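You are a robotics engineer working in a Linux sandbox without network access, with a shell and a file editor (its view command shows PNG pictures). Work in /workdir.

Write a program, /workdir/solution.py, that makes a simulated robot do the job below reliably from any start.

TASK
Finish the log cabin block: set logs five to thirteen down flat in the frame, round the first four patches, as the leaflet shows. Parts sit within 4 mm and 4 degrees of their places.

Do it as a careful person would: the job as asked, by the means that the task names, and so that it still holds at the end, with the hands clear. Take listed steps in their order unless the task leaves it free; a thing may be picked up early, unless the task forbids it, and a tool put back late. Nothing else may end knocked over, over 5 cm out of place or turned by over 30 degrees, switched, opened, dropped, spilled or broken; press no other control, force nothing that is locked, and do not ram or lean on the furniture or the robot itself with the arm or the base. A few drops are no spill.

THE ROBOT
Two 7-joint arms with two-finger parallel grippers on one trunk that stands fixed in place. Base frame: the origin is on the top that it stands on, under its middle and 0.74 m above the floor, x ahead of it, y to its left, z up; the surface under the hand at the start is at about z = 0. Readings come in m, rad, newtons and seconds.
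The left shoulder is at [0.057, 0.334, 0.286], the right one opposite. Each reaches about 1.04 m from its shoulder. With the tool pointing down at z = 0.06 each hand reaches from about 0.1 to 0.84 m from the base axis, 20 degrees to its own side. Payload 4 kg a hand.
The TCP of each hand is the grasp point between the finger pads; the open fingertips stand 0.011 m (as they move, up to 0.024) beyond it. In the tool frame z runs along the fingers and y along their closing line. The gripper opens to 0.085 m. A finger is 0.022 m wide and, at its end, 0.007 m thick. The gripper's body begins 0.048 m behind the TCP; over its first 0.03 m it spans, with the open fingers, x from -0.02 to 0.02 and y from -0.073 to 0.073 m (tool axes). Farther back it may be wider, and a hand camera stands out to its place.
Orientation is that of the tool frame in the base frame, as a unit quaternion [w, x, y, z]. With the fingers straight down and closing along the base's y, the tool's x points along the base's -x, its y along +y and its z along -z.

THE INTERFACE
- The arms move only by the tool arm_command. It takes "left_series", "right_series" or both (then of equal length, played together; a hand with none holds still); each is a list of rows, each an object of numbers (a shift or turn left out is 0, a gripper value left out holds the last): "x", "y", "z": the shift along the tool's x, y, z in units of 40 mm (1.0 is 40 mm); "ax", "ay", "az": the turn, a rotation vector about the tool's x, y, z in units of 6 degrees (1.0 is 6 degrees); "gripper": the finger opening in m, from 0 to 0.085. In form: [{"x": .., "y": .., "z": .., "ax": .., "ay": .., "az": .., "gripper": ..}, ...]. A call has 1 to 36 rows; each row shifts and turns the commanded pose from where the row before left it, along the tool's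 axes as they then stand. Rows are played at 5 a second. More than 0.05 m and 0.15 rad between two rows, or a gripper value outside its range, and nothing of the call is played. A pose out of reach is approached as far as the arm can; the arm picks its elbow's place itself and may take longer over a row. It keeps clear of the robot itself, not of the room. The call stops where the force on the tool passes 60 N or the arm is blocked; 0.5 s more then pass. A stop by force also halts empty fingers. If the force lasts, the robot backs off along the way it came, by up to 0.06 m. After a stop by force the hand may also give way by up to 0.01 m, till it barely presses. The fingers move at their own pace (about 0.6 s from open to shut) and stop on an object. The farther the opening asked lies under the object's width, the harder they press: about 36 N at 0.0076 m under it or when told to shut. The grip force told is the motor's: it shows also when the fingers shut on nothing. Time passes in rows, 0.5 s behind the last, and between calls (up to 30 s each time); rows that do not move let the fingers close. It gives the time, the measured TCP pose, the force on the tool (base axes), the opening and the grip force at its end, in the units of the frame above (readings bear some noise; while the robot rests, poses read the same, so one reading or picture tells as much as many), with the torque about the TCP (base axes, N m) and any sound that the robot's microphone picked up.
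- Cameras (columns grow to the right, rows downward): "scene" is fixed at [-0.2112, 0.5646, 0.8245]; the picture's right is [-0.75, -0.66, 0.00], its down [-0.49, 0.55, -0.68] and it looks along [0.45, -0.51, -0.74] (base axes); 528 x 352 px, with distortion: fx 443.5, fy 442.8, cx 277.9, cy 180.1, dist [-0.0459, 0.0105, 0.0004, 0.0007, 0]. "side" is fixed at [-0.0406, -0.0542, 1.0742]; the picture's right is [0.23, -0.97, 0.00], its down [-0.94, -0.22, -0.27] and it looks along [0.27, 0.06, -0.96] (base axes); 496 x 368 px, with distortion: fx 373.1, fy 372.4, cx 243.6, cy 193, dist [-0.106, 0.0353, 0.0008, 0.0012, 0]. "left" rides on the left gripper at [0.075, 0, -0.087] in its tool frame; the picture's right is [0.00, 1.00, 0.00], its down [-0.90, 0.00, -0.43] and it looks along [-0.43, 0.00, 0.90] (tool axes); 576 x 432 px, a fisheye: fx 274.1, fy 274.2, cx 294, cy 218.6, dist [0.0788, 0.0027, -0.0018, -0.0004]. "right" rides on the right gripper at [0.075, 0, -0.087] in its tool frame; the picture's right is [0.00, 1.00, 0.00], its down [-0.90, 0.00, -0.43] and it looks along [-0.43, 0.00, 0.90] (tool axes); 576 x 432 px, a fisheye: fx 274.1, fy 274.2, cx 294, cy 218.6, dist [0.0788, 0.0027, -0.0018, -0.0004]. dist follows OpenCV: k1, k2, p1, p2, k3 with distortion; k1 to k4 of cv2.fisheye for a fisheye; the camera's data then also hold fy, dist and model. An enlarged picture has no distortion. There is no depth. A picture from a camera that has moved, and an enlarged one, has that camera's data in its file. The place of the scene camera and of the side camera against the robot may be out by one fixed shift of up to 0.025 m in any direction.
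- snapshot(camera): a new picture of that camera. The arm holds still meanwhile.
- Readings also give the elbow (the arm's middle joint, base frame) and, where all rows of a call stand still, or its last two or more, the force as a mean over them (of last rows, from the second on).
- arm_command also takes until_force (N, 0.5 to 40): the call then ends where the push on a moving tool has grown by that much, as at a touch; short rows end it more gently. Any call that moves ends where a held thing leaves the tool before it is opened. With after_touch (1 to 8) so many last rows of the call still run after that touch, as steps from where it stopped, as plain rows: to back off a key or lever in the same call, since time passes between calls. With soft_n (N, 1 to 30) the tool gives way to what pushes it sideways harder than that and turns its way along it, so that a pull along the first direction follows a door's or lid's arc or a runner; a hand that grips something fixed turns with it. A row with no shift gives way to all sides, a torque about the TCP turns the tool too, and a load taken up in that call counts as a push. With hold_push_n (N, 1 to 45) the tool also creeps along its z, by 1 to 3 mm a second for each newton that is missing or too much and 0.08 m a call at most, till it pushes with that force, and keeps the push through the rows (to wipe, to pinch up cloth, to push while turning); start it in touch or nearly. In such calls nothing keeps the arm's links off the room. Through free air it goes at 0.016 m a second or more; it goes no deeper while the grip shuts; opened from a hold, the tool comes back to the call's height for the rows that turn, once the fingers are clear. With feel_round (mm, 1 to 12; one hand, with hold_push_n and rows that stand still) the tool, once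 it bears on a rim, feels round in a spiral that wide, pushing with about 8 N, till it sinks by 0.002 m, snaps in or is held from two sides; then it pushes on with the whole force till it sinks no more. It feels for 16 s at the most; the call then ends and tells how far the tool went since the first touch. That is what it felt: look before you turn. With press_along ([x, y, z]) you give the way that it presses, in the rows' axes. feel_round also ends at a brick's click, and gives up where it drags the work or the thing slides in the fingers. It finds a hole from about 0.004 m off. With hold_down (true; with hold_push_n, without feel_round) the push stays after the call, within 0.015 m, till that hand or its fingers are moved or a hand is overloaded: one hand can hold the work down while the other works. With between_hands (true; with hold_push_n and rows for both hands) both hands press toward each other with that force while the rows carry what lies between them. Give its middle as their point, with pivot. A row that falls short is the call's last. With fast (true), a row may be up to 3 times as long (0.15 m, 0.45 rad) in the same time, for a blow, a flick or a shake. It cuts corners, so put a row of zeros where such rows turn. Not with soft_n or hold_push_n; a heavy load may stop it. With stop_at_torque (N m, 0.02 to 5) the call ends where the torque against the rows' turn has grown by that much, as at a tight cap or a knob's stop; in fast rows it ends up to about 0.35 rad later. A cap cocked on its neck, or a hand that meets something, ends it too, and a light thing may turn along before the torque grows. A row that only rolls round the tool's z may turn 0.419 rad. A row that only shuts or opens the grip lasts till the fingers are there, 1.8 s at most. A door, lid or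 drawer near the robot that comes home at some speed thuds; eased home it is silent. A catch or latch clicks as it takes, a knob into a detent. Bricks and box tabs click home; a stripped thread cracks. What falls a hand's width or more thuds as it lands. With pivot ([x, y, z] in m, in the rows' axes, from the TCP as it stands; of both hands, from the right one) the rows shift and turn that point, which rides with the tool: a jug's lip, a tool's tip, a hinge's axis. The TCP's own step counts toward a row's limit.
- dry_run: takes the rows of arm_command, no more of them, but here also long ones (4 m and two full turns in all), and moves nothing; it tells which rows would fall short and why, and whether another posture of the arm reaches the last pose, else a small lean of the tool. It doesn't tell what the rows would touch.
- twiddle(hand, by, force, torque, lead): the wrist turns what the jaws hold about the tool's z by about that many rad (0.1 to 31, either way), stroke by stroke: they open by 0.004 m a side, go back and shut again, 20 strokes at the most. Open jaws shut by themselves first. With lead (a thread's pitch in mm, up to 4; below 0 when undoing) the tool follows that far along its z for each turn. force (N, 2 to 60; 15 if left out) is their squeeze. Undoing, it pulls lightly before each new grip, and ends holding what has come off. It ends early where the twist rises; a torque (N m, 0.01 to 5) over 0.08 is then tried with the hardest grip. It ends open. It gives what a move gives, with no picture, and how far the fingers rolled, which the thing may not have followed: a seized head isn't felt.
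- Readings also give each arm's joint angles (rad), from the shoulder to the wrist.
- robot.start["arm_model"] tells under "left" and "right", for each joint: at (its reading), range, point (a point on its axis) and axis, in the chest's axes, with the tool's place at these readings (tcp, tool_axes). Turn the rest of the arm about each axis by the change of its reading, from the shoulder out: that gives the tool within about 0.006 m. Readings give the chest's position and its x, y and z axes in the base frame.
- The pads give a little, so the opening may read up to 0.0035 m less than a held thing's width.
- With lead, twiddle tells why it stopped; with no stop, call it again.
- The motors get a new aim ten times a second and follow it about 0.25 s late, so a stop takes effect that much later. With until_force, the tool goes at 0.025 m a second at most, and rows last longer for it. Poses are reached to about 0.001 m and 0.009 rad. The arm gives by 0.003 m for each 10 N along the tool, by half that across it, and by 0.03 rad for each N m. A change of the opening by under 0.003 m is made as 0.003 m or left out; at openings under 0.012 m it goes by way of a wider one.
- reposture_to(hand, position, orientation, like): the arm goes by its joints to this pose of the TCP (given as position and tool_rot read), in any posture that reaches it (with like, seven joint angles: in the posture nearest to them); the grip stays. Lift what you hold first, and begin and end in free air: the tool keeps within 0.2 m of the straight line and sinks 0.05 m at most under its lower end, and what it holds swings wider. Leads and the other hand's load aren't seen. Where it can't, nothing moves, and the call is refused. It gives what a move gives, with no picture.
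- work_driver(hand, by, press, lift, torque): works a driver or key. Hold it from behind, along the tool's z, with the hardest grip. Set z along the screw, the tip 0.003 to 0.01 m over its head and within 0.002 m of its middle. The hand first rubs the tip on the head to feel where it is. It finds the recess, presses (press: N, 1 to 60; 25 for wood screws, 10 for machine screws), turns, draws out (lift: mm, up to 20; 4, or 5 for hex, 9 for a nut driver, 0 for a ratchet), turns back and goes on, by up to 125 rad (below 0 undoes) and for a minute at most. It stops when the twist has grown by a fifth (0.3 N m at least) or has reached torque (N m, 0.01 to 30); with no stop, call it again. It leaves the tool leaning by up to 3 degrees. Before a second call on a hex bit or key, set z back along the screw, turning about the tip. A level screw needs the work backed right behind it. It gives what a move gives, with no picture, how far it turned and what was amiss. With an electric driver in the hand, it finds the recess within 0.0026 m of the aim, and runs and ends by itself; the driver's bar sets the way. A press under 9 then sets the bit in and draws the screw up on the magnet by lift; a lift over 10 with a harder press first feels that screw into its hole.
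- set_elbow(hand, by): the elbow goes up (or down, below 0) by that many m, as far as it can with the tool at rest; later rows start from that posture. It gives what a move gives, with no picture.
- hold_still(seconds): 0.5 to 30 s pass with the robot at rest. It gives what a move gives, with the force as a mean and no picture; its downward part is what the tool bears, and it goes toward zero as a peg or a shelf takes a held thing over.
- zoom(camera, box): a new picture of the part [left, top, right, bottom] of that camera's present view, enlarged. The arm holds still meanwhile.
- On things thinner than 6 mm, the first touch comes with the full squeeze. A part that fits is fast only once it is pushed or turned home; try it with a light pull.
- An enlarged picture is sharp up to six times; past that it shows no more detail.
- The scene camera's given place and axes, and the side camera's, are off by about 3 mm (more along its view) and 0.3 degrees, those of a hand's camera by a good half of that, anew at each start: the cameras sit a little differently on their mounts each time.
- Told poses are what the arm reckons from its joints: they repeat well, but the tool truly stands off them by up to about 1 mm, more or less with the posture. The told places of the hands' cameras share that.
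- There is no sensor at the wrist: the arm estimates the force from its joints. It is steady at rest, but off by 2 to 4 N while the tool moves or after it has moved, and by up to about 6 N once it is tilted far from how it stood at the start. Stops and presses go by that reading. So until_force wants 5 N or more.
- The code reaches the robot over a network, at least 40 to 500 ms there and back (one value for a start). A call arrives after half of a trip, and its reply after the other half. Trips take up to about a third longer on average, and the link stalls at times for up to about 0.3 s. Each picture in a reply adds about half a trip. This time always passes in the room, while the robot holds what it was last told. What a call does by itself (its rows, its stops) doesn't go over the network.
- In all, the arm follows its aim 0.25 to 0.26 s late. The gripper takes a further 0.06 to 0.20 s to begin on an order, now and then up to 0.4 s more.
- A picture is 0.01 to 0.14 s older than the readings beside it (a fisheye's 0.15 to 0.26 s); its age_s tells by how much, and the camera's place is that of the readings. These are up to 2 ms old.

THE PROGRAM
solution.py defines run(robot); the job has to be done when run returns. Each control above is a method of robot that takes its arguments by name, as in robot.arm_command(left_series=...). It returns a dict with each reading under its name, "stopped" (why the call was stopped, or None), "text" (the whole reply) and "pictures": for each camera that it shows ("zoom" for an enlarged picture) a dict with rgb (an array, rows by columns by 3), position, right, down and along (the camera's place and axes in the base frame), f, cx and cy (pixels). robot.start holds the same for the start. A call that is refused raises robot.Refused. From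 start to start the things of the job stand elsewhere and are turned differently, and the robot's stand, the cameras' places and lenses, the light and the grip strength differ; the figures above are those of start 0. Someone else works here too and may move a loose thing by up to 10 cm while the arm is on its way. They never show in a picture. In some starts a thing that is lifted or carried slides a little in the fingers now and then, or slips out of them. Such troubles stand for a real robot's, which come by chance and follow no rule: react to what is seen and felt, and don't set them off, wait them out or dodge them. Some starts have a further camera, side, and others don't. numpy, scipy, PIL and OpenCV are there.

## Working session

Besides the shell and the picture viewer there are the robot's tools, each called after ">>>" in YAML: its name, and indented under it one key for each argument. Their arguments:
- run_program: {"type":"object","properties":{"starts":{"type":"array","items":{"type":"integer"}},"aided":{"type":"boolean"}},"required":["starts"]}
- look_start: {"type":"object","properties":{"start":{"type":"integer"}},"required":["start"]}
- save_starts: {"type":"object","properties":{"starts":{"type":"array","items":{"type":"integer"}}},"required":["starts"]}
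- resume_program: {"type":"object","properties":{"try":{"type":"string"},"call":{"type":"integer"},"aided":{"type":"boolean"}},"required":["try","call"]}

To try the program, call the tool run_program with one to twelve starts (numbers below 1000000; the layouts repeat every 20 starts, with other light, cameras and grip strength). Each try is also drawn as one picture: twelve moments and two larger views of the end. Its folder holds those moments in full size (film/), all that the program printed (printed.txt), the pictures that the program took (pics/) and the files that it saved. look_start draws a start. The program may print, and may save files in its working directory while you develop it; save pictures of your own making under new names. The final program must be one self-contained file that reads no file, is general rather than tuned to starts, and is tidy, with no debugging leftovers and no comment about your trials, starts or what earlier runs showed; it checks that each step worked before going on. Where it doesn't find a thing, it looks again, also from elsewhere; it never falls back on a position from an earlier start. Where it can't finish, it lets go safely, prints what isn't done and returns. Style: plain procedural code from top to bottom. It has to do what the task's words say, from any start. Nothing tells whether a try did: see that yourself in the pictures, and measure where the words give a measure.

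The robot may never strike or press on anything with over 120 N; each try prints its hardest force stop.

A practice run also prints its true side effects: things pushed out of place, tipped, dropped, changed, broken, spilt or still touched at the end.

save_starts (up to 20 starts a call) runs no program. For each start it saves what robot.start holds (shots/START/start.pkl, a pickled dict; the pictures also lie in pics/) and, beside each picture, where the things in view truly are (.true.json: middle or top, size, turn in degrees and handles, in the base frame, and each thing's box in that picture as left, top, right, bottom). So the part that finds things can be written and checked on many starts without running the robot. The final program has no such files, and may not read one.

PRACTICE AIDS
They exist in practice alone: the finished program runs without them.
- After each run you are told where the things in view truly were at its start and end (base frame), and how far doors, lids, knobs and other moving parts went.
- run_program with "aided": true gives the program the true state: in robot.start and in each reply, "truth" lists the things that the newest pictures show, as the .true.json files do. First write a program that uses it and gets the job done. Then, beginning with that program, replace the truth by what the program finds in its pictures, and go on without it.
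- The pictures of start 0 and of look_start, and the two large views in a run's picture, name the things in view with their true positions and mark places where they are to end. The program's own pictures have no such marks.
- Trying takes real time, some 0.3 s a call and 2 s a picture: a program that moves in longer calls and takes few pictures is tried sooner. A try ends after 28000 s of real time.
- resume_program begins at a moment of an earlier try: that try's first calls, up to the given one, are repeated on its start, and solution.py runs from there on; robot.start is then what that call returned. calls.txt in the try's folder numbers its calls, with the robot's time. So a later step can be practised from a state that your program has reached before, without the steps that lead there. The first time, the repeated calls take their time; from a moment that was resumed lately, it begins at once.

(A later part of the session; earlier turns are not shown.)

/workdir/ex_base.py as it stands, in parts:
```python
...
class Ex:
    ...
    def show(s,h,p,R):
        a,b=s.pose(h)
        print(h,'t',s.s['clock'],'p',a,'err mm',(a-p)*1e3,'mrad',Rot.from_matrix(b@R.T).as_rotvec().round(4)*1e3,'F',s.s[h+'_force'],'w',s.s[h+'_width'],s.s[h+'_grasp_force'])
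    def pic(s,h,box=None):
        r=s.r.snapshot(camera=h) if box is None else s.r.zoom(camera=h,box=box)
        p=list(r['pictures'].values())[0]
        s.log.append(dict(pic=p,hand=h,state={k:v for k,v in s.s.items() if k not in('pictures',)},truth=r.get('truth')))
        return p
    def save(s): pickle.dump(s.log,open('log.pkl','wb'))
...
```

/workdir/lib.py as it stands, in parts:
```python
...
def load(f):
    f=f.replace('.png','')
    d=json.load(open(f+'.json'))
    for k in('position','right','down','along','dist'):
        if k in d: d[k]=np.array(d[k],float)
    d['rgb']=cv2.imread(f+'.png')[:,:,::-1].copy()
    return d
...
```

>>> run_program:
  starts: [12]
  aided: true

```text
start 12: the program ran to its end; ended at 60 s after 24 calls; force stops 0; side effects: pressed on wallx- with the arm or base; picture: runs/007_start12/film.png
truly, at the start (base frame, m): block frame middle [0.37, -0.126, 0.017], turned 93.0 degrees; pale flowered log middle [0.049, 0.161, 0.008], turned -116.0 degrees; dark striped log middle [0.287, 0.174, 0.016], turned -91.0 degrees; dotted log middle [0.349, 0.166, 0.016], turned -89.0 degrees; pale striped log middle [0.411, 0.174, 0.016], turned -92.0 degrees; checked log middle [0.473, 0.166, 0.016], turned -89.0 degrees; flowered log middle [0.247, -0.427, 0.016], turned 85.0 degrees; pale dotted log middle [0.295, -0.45, 0.016], turned -101.0 degrees; dark leafy log middle [0.355, -0.468, 0.016], turned -99.0 degrees; plain log middle [0.418, -0.471, 0.016], turned -102.0 degrees; log cabin leaflet middle [0.629, -0.147, 0.133], turned -89.0 degrees; teal log tray middle [0.325, -0.459, 0.006], turned -100.0 degrees; blue log tray middle [0.349, 0.17, 0.006], turned -90.0 degrees
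truly, at the end (base frame, m): block frame middle [0.31, -0.108, 0.017], turned 94.0 degrees; pale flowered log middle [0.049, 0.161, 0.008], turned -116.0 degrees; dark striped log middle [0.287, 0.174, 0.016], turned -91.0 degrees; dotted log middle [0.349, 0.166, 0.016], turned -89.0 degrees; pale striped log middle [0.411, 0.174, 0.016], turned -92.0 degrees; checked log middle [0.473, 0.166, 0.016], turned -89.0 degrees; flowered log middle [0.247, -0.427, 0.016], turned 85.0 degrees; pale dotted log middle [0.295, -0.45, 0.016], turned -101.0 degrees; dark leafy log middle [0.355, -0.468, 0.016], turned -99.0 degrees; plain log middle [0.418, -0.471, 0.016], turned -102.0 degrees; teal log tray middle [0.325, -0.459, 0.006], turned -100.0 degrees; blue log tray middle [0.349, 0.17, 0.006], turned -90.0 degrees; log cabin leaflet middle [0.629, -0.147, 0.133], turned -89.0 degrees
ng outside); the commanded pose is now the measured one
r [0.235, -0.4, 0.1] -90 20 elb [0.1809, -0.687, 0.4731] sw 86 q [1.87, -1.12, 1.13, 2.25, 0.81, 1.48, 1.37]
   SHORT ['the right upper arm leant on something, up to 167 N', 'hardest press of base, trunk or arm so far: 165 N', 'stops so far: 1', 'stopped in row 7 (right hand): the arm was blocked (upper arm on something outside); the commanded pose is now the measured one'] ["right joints allow a turn about the tool's z of", 'the right upper arm leant on something, up to 167 N', 'hardest press of base, trunk or arm so far', 'stopped in row 7 (right hand)']
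r [0.235, -0.3, 0.1] -90 -25 elb [0.279, -0.3329, 0.646] sw 29 q [3.06, -0.56, 2.13, 2.52, 0.91, 0.98, -0.15]
r [0.35, -0.33, 0.25] 0 0 elb [0.2431, -0.6239, 0.525] sw 81 q [2.1, -0.98, 1.07, 2.05, 0.82, 1.66, 1.94]
hed as far as the arm can: row 1
chest position: [0.0001, 0.0, 0.2857]
chest axes: [[1.0, 0.0, 0.0], [0.0, 1.0, 0.0], [0.0, 0.0, 1.0]]
hardest press of base, trunk or arm so far: 165 N
stops so far: 1 12.413086842024368
r [0.35, -0.33, 0.1] -90 0 elb [0.1989, -0.404, 0.676] sw 14 q [2.55, -0.39, 2.49, 2.32, 0.46, 0.55, 1.16]
r [0.35, -0.05, 0.1] -90 0 elb [0.4331, -0.3489, 0.4808] sw 68 q [3.06, -1.1, 1.65, 1.99, 1.17, 1.32, -0.26]
   SHORT ['right hand out of reach, approached as far as the arm can: row 8 (row 8: joint 1 at its end (1 is at the shoulder); short by 0.003 m and 0.0 rad)', 'hardest press of base, trunk or arm so far: 165 N', 'stops so far: 1'] ['right hand out of reach, approached as far as the arm can', "right joints allow a turn about the tool's z of", 'hardest press of base, trunk or arm so far']
r [0.35, -0.33, 0.1] -90 0 elb [0.2911, -0.6371, 0.4579] sw 78 q [2.19, -1.17, 1.42, 2.33, 1.17, 1.4, 0.2]
r [0.35, -0.33, 0.25] 0 0 elb [0.2729, -0.6281, 0.493] sw 90 q [2.17, -1.07, 0.99, 2.05, 0.85, 1.77, 1.84]
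r [0.22, -0.33, 0.1] 0 0 elb [0.275, -0.6439, 0.466] sw 91 q [2.15, -1.14, 1.03, 2.53, 0.91, 1.5, 1.5]
   SHORT ['right hand out of reach, approached as far as the arm can: row 4 (row 4: joint 4 at its end (1 is at the shoulder); short by 0.01 m and 0.0 rad)', 'hardest press of base, trunk or arm so far: 165 N', 'stops so far: 1'] ['right hand out of reach, approached as far as the arm can', "right joints allow a turn about the tool's z of", 'hardest press of base, trunk or arm so far']
[ 0.252  -0.3306  0.1782]
r [0.35, -0.33, 0.25] 0 0 elb [0.262, -0.6261, 0.5069] sw 85 q [2.14, -1.03, 1.03, 2.05, 0.84, 1.72, 1.88]
```

```bash
cd /workdir; head -17 runs/007_start12/printed.txt | cut -c1-330; ls runs/007_start12/film
```

```text
-6.838060765655252 55.92142569828345
l [0.35, 0.33, 0.25] 0 0 elb [0.073, 0.3591, 0.705] sw -6 q [-0.9, 0.09, -0.95, 2.0, 0.08, 1.09, 3.06]
r [0.35, -0.33, 0.25] 0 0 elb [0.1539, -0.569, 0.6189] sw 53 q [1.91, -0.67, 1.26, 2.06, 0.65, 1.37, 2.27]
r [0.35, -0.33, 0.1] -90 0 elb [0.208, -0.4568, 0.6591] sw 24 q [2.35, -0.49, 2.19, 2.32, 0.69, 0.64, 0.88]
r [0.35, -0.05, 0.1] -90 0 elb [0.4449, -0.3502, 0.4539] sw 74 q [3.06, -1.18, 1.58, 1.98, 1.2, 1.4, -0.3]
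r [0.35, -0.05, 0.1] -180 0 elb [0.4451, -0.3491, 0.455] sw 73 q [3.06, -1.17, 1.58, 1.98, 1.2, 1.4, -0.3]
   SHORT ['right hand out of reach, approached as far as the arm can: row 1 (row 1: joint 1 at its end (1 is at the shoulder); short by 0.002 m and 0.122 rad)'] ['right hand out of reach, approached as far as the arm can', "right joints allow a turn about the tool's z of"]
r [0.35, -0.33, 0.1] -270 0 elb [0.374, -0.6099, 0.2661] sw 117 q [2.39, -1.63, 0.99, 2.33, 1.19, 2.02, 3.06]
r [0.35, -0.33, 0.1] -180 0 elb [0.378, -0.6042, 0.2589] sw 119 q [2.41, -1.65, 0.97, 2.33, 1.19, 2.05, 3.06]
   SHORT ['right hand out of reach, approached as far as the arm can: row 1 (row 1: joint 6, 7 at its end (1 is at the shoulder); short by 0.001 m and 0.105 rad)'] ['right hand out of reach, approached as far as the arm can', "right joints allow a turn about the tool's z of"]
r [0.35, -0.33, 0.1] -90 0 elb [0.379, -0.604, 0.26] sw 118 q [2.41, -1.65, 0.97, 2.33, 1.19, 2.05, 3.06]
   SHORT ['right hand out of reach, approached as far as the arm can: row 1 (row 1: joint 6, 7 at its end (1 is at the shoulder); short by 0.001 m and 0.122 rad)'] ['right hand out of reach, approached as far as the arm can', "right joints allow a turn about the tool's z of"]
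r [0.3, -0.21, 0.1] -90 0 elb [0.382, -0.5999, 0.2618] sw 118 q [2.42, -1.64, 0.98, 2.34, 1.18, 2.05, 3.06]
   SHORT ['right hand out of reach, approached as far as the arm can: row 1 (row 1: joint 6, 7 at its end (1 is at the shoulder); short by 0.004 m and 0.122 rad)'] ['right hand out of reach, approached as far as the arm can', "right joints allow a turn about the tool's z of"]
r [0.2, -0.12, 0.1] -90 0 elb [0.3831, -0.599, 0.2619] sw 118 q [2.43, -1.64, 0.97, 2.35, 1.18, 2.04, 3.06]
   SHORT ['right hand out of reach, approached as far as the arm can: row 1 (row 1: joint 6, 7 at its end (1 is at the shoulder); short by 0.009 m and 0.122 rad)'] ['right hand out of reach, approached as far as the arm can', "right joints allow a turn about the tool's z of"]
r [0.2, -0.12, 0.25] 0 -25 elb [0.1249, -0.3781, 0.6991] sw 12 q [2.42, -0.2, 0.76, 2.29, 0.64, 1.14, 1.15]
00_0s.png
01_5s.png
02_12s.png
03_18s.png
04_25s.png
05_31s.png
06_31s.png
07_38s.png
08_44s.png
09_50s.png
10_55s.png
11_60s.png
```

```bash
cd /workdir; cat > kin.py <<'E'
import numpy as np,pickle
from scipy.spatial.transform import Rotation as Rot
np.set_printoptions(precision=4,suppress=True,linewidth=160)
def fk(m,q,chest=np.array([0,0,0.2858])):
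    R=np.eye(3); t=np.zeros(3); pts=[];ax=[]
    for a,p,d in zip(m['axis'],m['point'],np.array(q)-m['at']):
        a=np.array(a)/np.linalg.norm(a); p=np.array(p)
        pts.append(R@p+t+chest); ax.append(R@a)
        S=Rot.from_rotvec(a*d).as_matrix()
        t=t+R@(p-S@p); R=R@S
    return R@np.array(m['tcp'])+t+chest, R@np.array(m['tool_axes']).T, np.array(pts), np.array(ax)
if __name__=='__main__':
  for s in range(20):
    d=pickle.load(open(f'shots/{s}/start.pkl','rb'))
    print(s,*[f"{np.round(d[h+'_joint angles'],1)} elb {np.round(d[h+'_elbow'],2)}" for h in('left','right')])
  for s in (0,12):
   d=pickle.load(open(f'shots/{s}/start.pkl','rb'))
   for h in('left','right'):
    p,R,pts,ax=fk(d['arm_model'][h],np.zeros(7))
    print(h,p,R.ravel()); 
    if s==0: print(np.hstack([pts,ax]))
E
python3 kin.py
```

```text
0 [-0.7  0.5 -1.2  1.5  0.5  1.4  2.6] elb [0.21 0.46 0.66] [ 0.3  0.5 -0.4  1.4  0.2  1.3  2.4] elb [ 0.24 -0.28  0.66]
1 [ 0.   0.4 -0.7  1.5  0.2  1.3  2.4] elb [0.22 0.33 0.68] [-0.4  0.5 -1.1  1.5  0.5  1.4  2.5] elb [ 0.25 -0.42  0.65]
2 [ 0.1  0.4 -0.6  1.5  0.2  1.3  2.5] elb [0.21 0.32 0.68] [-0.7  0.6 -1.4  1.4  0.6  1.6  2.4] elb [ 0.24 -0.48  0.64]
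3 [ 0.6  0.4  1.2  1.6 -0.3  1.4 -2.5] elb [0.19 0.26 0.68] [0.8 0.4 0.  1.4 0.  1.3 2.3] elb [ 0.17 -0.22  0.68]
4 [-0.   0.3 -0.7  1.5  0.2  1.3  2.5] elb [0.2  0.34 0.68] [-0.1  0.3 -0.7  1.5  0.2  1.4  2.5] elb [ 0.19 -0.34  0.68]
5 [-0.   0.3 -0.7  1.6  0.2  1.3  2.5] elb [0.2  0.34 0.68] [-0.8  0.6 -1.5  1.5  0.5  1.6  2.5] elb [ 0.2  -0.49  0.65]
6 [ 2.2 -0.5  1.4  1.7  0.5  1.6  2.3] elb [0.19 0.49 0.65] [ 0.5  0.2 -0.3  1.5  0.1  1.4  2.4] elb [ 0.14 -0.3   0.7 ]
7 [-0.2  0.3 -0.7  1.7  0.2  1.2  2.6] elb [0.16 0.36 0.69] [-0.4  0.6 -1.1  1.4  0.5  1.5  2.5] elb [ 0.25 -0.43  0.65]
8 [-0.7  0.6 -1.3  1.6  0.6  1.4  2.5] elb [0.22 0.48 0.64] [ 0.1  0.4 -0.6  1.6  0.2  1.2  2.4] elb [ 0.23 -0.32  0.67]
9 [ 0.5  0.4  0.8  1.7 -0.3  1.2 -2.8] elb [0.2  0.27 0.68] [ 0.4  0.2 -0.3  1.5  0.1  1.5  2.4] elb [ 0.14 -0.3   0.7 ]
10 [ 0.2  0.6 -0.5  1.1  0.3  1.5  2.5] elb [0.3  0.28 0.63] [ 2.1 -0.7  1.4  1.7  0.7  1.6  2.4] elb [ 0.21 -0.56  0.61]
11 [-0.2  0.3 -0.8  1.4  0.2  1.5  2.5] elb [0.19 0.36 0.69] [ 0.1  0.4 -0.6  1.5  0.2  1.3  2.4] elb [ 0.22 -0.32  0.68]
12 [ 0.6  0.7 -0.1  0.7  0.1  1.7  2.5] elb [0.3  0.18 0.6 ] [ 2.  -0.7  1.4  1.7  0.6  1.6  2.4] elb [ 0.18 -0.55  0.62]
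13 [ 0.1  0.4 -0.6  1.4  0.2  1.4  2.4] elb [0.22 0.32 0.67] [-0.8  0.6 -1.5  1.6  0.6  1.5  2.4] elb [ 0.22 -0.51  0.63]
14 [ 0.4  0.2 -0.3  1.5  0.1  1.4  2.4] elb [0.14 0.3  0.7 ] [ 2.1 -0.5  1.3  1.7  0.5  1.6  2.3] elb [ 0.17 -0.5   0.66]
15 [ 0.4  0.5 -0.3  1.4  0.2  1.3  2.4] elb [0.24 0.25 0.66] [ 0.1  0.5  0.7  1.4 -0.4  1.3 -2.4] elb [ 0.28 -0.33  0.65]
16 [ 0.2  0.4 -0.5  1.5  0.2  1.2  2.4] elb [0.23 0.3  0.67] [-0.8  0.7 -1.5  1.6  0.7  1.5  2.3] elb [ 0.24 -0.52  0.61]
17 [-0.   0.3 -0.6  1.5  0.2  1.4  2.5] elb [0.19 0.34 0.69] [-0.8  0.6 -1.5  1.5  0.6  1.6  2.5] elb [ 0.21 -0.51  0.64]
18 [ 0.3  0.6 -0.5  1.   0.3  1.5  2.5] elb [0.29 0.27 0.63] [ 2.  -0.6  1.2  1.8  0.5  1.6  2.3] elb [ 0.15 -0.53  0.65]
19 [ 0.1  0.4 -0.6  1.4  0.2  1.4  2.4] elb [0.21 0.32 0.68] [-0.5  0.5 -1.1  1.4  0.5  1.5  2.5] elb [ 0.24 -0.43  0.66]
left [0.0599 0.3286 1.3304] [-1.     -0.      0.0001  0.     -1.      0.      0.0001  0.      1.    ]
[[ 0.06    0.33    0.1575  0.      0.     -1.    ]
 [ 0.06    0.3353  0.2858 -0.      1.      0.    ]
 [ 0.06    0.3418  0.4962  0.     -0.      1.    ]
 [ 0.06    0.3354  0.7065 -0.      1.      0.    ]
 [ 0.06    0.329   0.9149  0.     -0.      1.    ]
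 [ 0.0599  0.3288  1.0209 -0.      1.     -0.    ]
 [ 0.0599  0.3287  1.1884  0.0001  0.      1.    ]]
right [ 0.0599 -0.3286  1.3304] [-1.     -0.0001 -0.      0.0001 -1.      0.     -0.      0.      1.    ]
[[ 0.06   -0.33    0.1575  0.      0.      1.    ]
 [ 0.06   -0.3353  0.2858  0.      1.      0.    ]
 [ 0.06   -0.3418  0.4962  0.0001  0.     -1.    ]
 [ 0.06   -0.3354  0.7066  0.0001  1.     -0.    ]
 [ 0.0599 -0.329   0.9151  0.     -0.     -1.    ]
 [ 0.06   -0.3288  1.0209 -0.      1.      0.    ]
 [ 0.0599 -0.3286  1.1884  0.     -0.     -1.    ]]
left [0.0601 0.3286 1.3305] [-1.      0.0001  0.     -0.0001 -1.     -0.0001  0.     -0.0001  1.    ]
right [ 0.06   -0.3287  1.3305] [-1.     -0.     -0.0001  0.     -1.     -0.     -0.0001 -0.      1.    ]
```

```bash
cd /workdir; cat > t.py <<'E'
import numpy as np,pickle
from scipy.spatial.transform import Rotation as Rot
from kin import fk
SIDE={'left':1,'right':-1}
def rz(a): return np.array([[np.cos(a),-np.sin(a),0],[np.sin(a),np.cos(a),0],[0,0,1]])
def ry(a): return np.array([[np.cos(a),0,np.sin(a)],[0,1,0],[-np.sin(a),0,np.cos(a)]])
U,F,Wl=0.4207,0.3144,0.3095
def ik(h,p,R):
    s=SIDE[h]; w=p-Wl*R[:,2]-[0.06,0.33*s,0.2858]; az=np.arctan2(w[1],w[0]); d=np.linalg.norm(w)
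    q4=np.arccos((d*d-U*U-F*F)/(2*U*F)); q2=np.arccos(w[2]/d)-np.arctan2(F*np.sin(q4),U+F*np.cos(q4))
    a,b,c=Rot.from_matrix((rz(az)@ry(q2+q4)).T@R@rz(np.pi)).as_euler('ZYZ')
    return np.array([-s*az,q2,0,q4,s*a,b,s*c])
def tool(yaw,pitch=0): return rz(yaw)@np.diag([1.,-1,-1])@ry(pitch)
for s in range(20):
    d=pickle.load(open(f'shots/{s}/start.pkl','rb')); out=[]
    for h in SIDE:
        m=d['arm_model'][h]; q0=np.array(d[h+'_joint angles']); sg=SIDE[h]
        p=np.array([0.34,0.30*sg,0.50]); R=tool(sg*np.pi/2)
        q1=ik(h,p,R); pp,RR,_,_=fk(m,q1)
        assert np.linalg.norm(pp-p)<0.004 and abs(RR-R).max()<0.01,(pp,RR)
        T=[fk(m,q0+(q1-q0)*t) for t in np.linspace(0,1,21)]
        P=np.array([t[0] for t in T]); E=np.array([t[2][3] for t in T])
        a=P[0]; u=(p-a)/np.linalg.norm(p-a); dev=np.linalg.norm((P-a)-np.outer((P-a)@u,u),axis=1).max()
        out.append(f'{h[0]} q7 {q0[6]:.1f}>{q1[6]:.1f} xmax {P[:,0].max():.2f} y {P[:,1].min():.2f}..{P[:,1].max():.2f} zmin {P[:,2].min():.2f} dev {dev:.2f} elb {(sg*E[:,1]).max()-sg*E[0,1]:.2f}')
    if s in(0,3,6,9,10,12,14,15,18): print(s,' | '.join(out))
E
python3 t.py
```

```text
0 l q7 2.6>-1.7 xmax 0.47 y 0.28..0.30 zmin 0.31 dev 0.01 elb 0.00 | r q7 2.4>-1.7 xmax 0.46 y -0.30..-0.07 zmin 0.27 dev 0.04 elb 0.06
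3 l q7 -2.5>-1.7 xmax 0.45 y 0.30..0.44 zmin 0.32 dev 0.03 elb 0.08 | r q7 2.3>-1.7 xmax 0.41 y -0.30..0.01 zmin 0.28 dev 0.05 elb 0.12
6 l q7 2.3>-1.7 xmax 0.39 y 0.25..0.31 zmin 0.35 dev 0.02 elb 0.01 | r q7 2.4>-1.7 xmax 0.38 y -0.30..-0.08 zmin 0.35 dev 0.03 elb 0.04
9 l q7 -2.8>-1.7 xmax 0.47 y 0.30..0.36 zmin 0.25 dev 0.03 elb 0.07 | r q7 2.4>-1.7 xmax 0.38 y -0.30..-0.09 zmin 0.35 dev 0.03 elb 0.04
10 l q7 2.5>-1.7 xmax 0.54 y 0.08..0.30 zmin 0.29 dev 0.04 elb 0.06 | r q7 2.4>-1.7 xmax 0.43 y -0.38..-0.30 zmin 0.31 dev 0.07 elb 0.00
12 l q7 2.5>-1.7 xmax 0.54 y -0.01..0.30 zmin 0.34 dev 0.05 elb 0.16 | r q7 2.4>-1.7 xmax 0.42 y -0.38..-0.30 zmin 0.33 dev 0.06 elb 0.00
14 l q7 2.4>-1.7 xmax 0.38 y 0.09..0.30 zmin 0.35 dev 0.03 elb 0.04 | r q7 2.3>-1.7 xmax 0.38 y -0.31..-0.26 zmin 0.35 dev 0.02 elb 0.00
15 l q7 2.4>-1.7 xmax 0.46 y 0.04..0.30 zmin 0.26 dev 0.04 elb 0.08 | r q7 -2.4>-1.7 xmax 0.51 y -0.51..-0.30 zmin 0.25 dev 0.05 elb 0.01
18 l q7 2.5>-1.7 xmax 0.54 y 0.08..0.30 zmin 0.31 dev 0.03 elb 0.06 | r q7 2.3>-1.7 xmax 0.36 y -0.32..-0.29 zmin 0.35 dev 0.03 elb 0.00
```

```bash
cd /workdir; cat >> ex_base.py <<'E'
SIDE={'left':1,'right':-1}
def rz(a): return np.array([[np.cos(a),-np.sin(a),0],[np.sin(a),np.cos(a),0],[0,0,1]])
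def ry(a): return np.array([[np.cos(a),0,np.sin(a)],[0,1,0],[-np.sin(a),0,np.cos(a)]])
U,F,Wl=0.4207,0.3144,0.3095
def ik(h,p,R):
    s=SIDE[h]; w=p-Wl*R[:,2]-[0.06,0.33*s,0.2858]; az=np.arctan2(w[1],w[0]); d=np.linalg.norm(w)
    q4=np.arccos((d*d-U*U-F*F)/(2*U*F)); q2=np.arccos(w[2]/d)-np.arctan2(F*np.sin(q4),U+F*np.cos(q4))
    a,b,c=Rot.from_matrix((rz(az)@ry(q2+q4)).T@R@rz(np.pi)).as_euler('ZYZ')
    return np.array([-s*az,q2,0,q4,s*a,b,s*c])
def tool(yaw,pitch=0): return rz(yaw)@np.diag([1.,-1,-1])@ry(pitch)
class Ex3(Ex2):
    def rep(s,h,p,R,show=True):
        p=np.array(p,float); q=ik(h,p,R); x,y,z,w=Rot.from_matrix(R).as_quat()
        try: s.s=s.r.reposture_to(hand=h,position=p.tolist(),orientation=[w,x,y,z],like=q.tolist())
        except s.r.Refused as ex: print('REFUSED',h,p,ex); return False
        s.aim[h]=(p,R)
        if show: s.show(h,p,R); print('     dq',(np.array(s.s[h+'_joint angles'])-q).round(2),s.s['stopped'] or '')
        return True
E
cat ex_base.py > solution.py; cat >> solution.py <<'E'
def run(robot):
    e=Ex3(robot)
    T={t['name']:t for t in robot.start['truth']}
    for h,sg in SIDE.items():
        e.rep(h,[0.34,0.30*sg,0.5],tool(sg*np.pi/2))
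    for h,sg in SIDE.items(): e.pic(h)
    for h,sg in SIDE.items():
        e.rep(h,[0.25,0.12*sg,0.33],tool(0)); e.pic(h)
        c=np.array(([t for t in e.log[-1]['truth'] if t['name']=='block frame'] or [T['block frame']])[0]['centre'])*[1,1,0]
        for yaw in (-np.pi/2*sg,0,np.pi/2*sg):
            R=tool(yaw); e.rep(h,c+R[:,0]*0.0+[0,0,0.17],R); e.pic(h)
        e.rep(h,[0.34,0.30*sg,0.5],tool(sg*np.pi/2))
    e.save()
E
```

```text
(no output)
```

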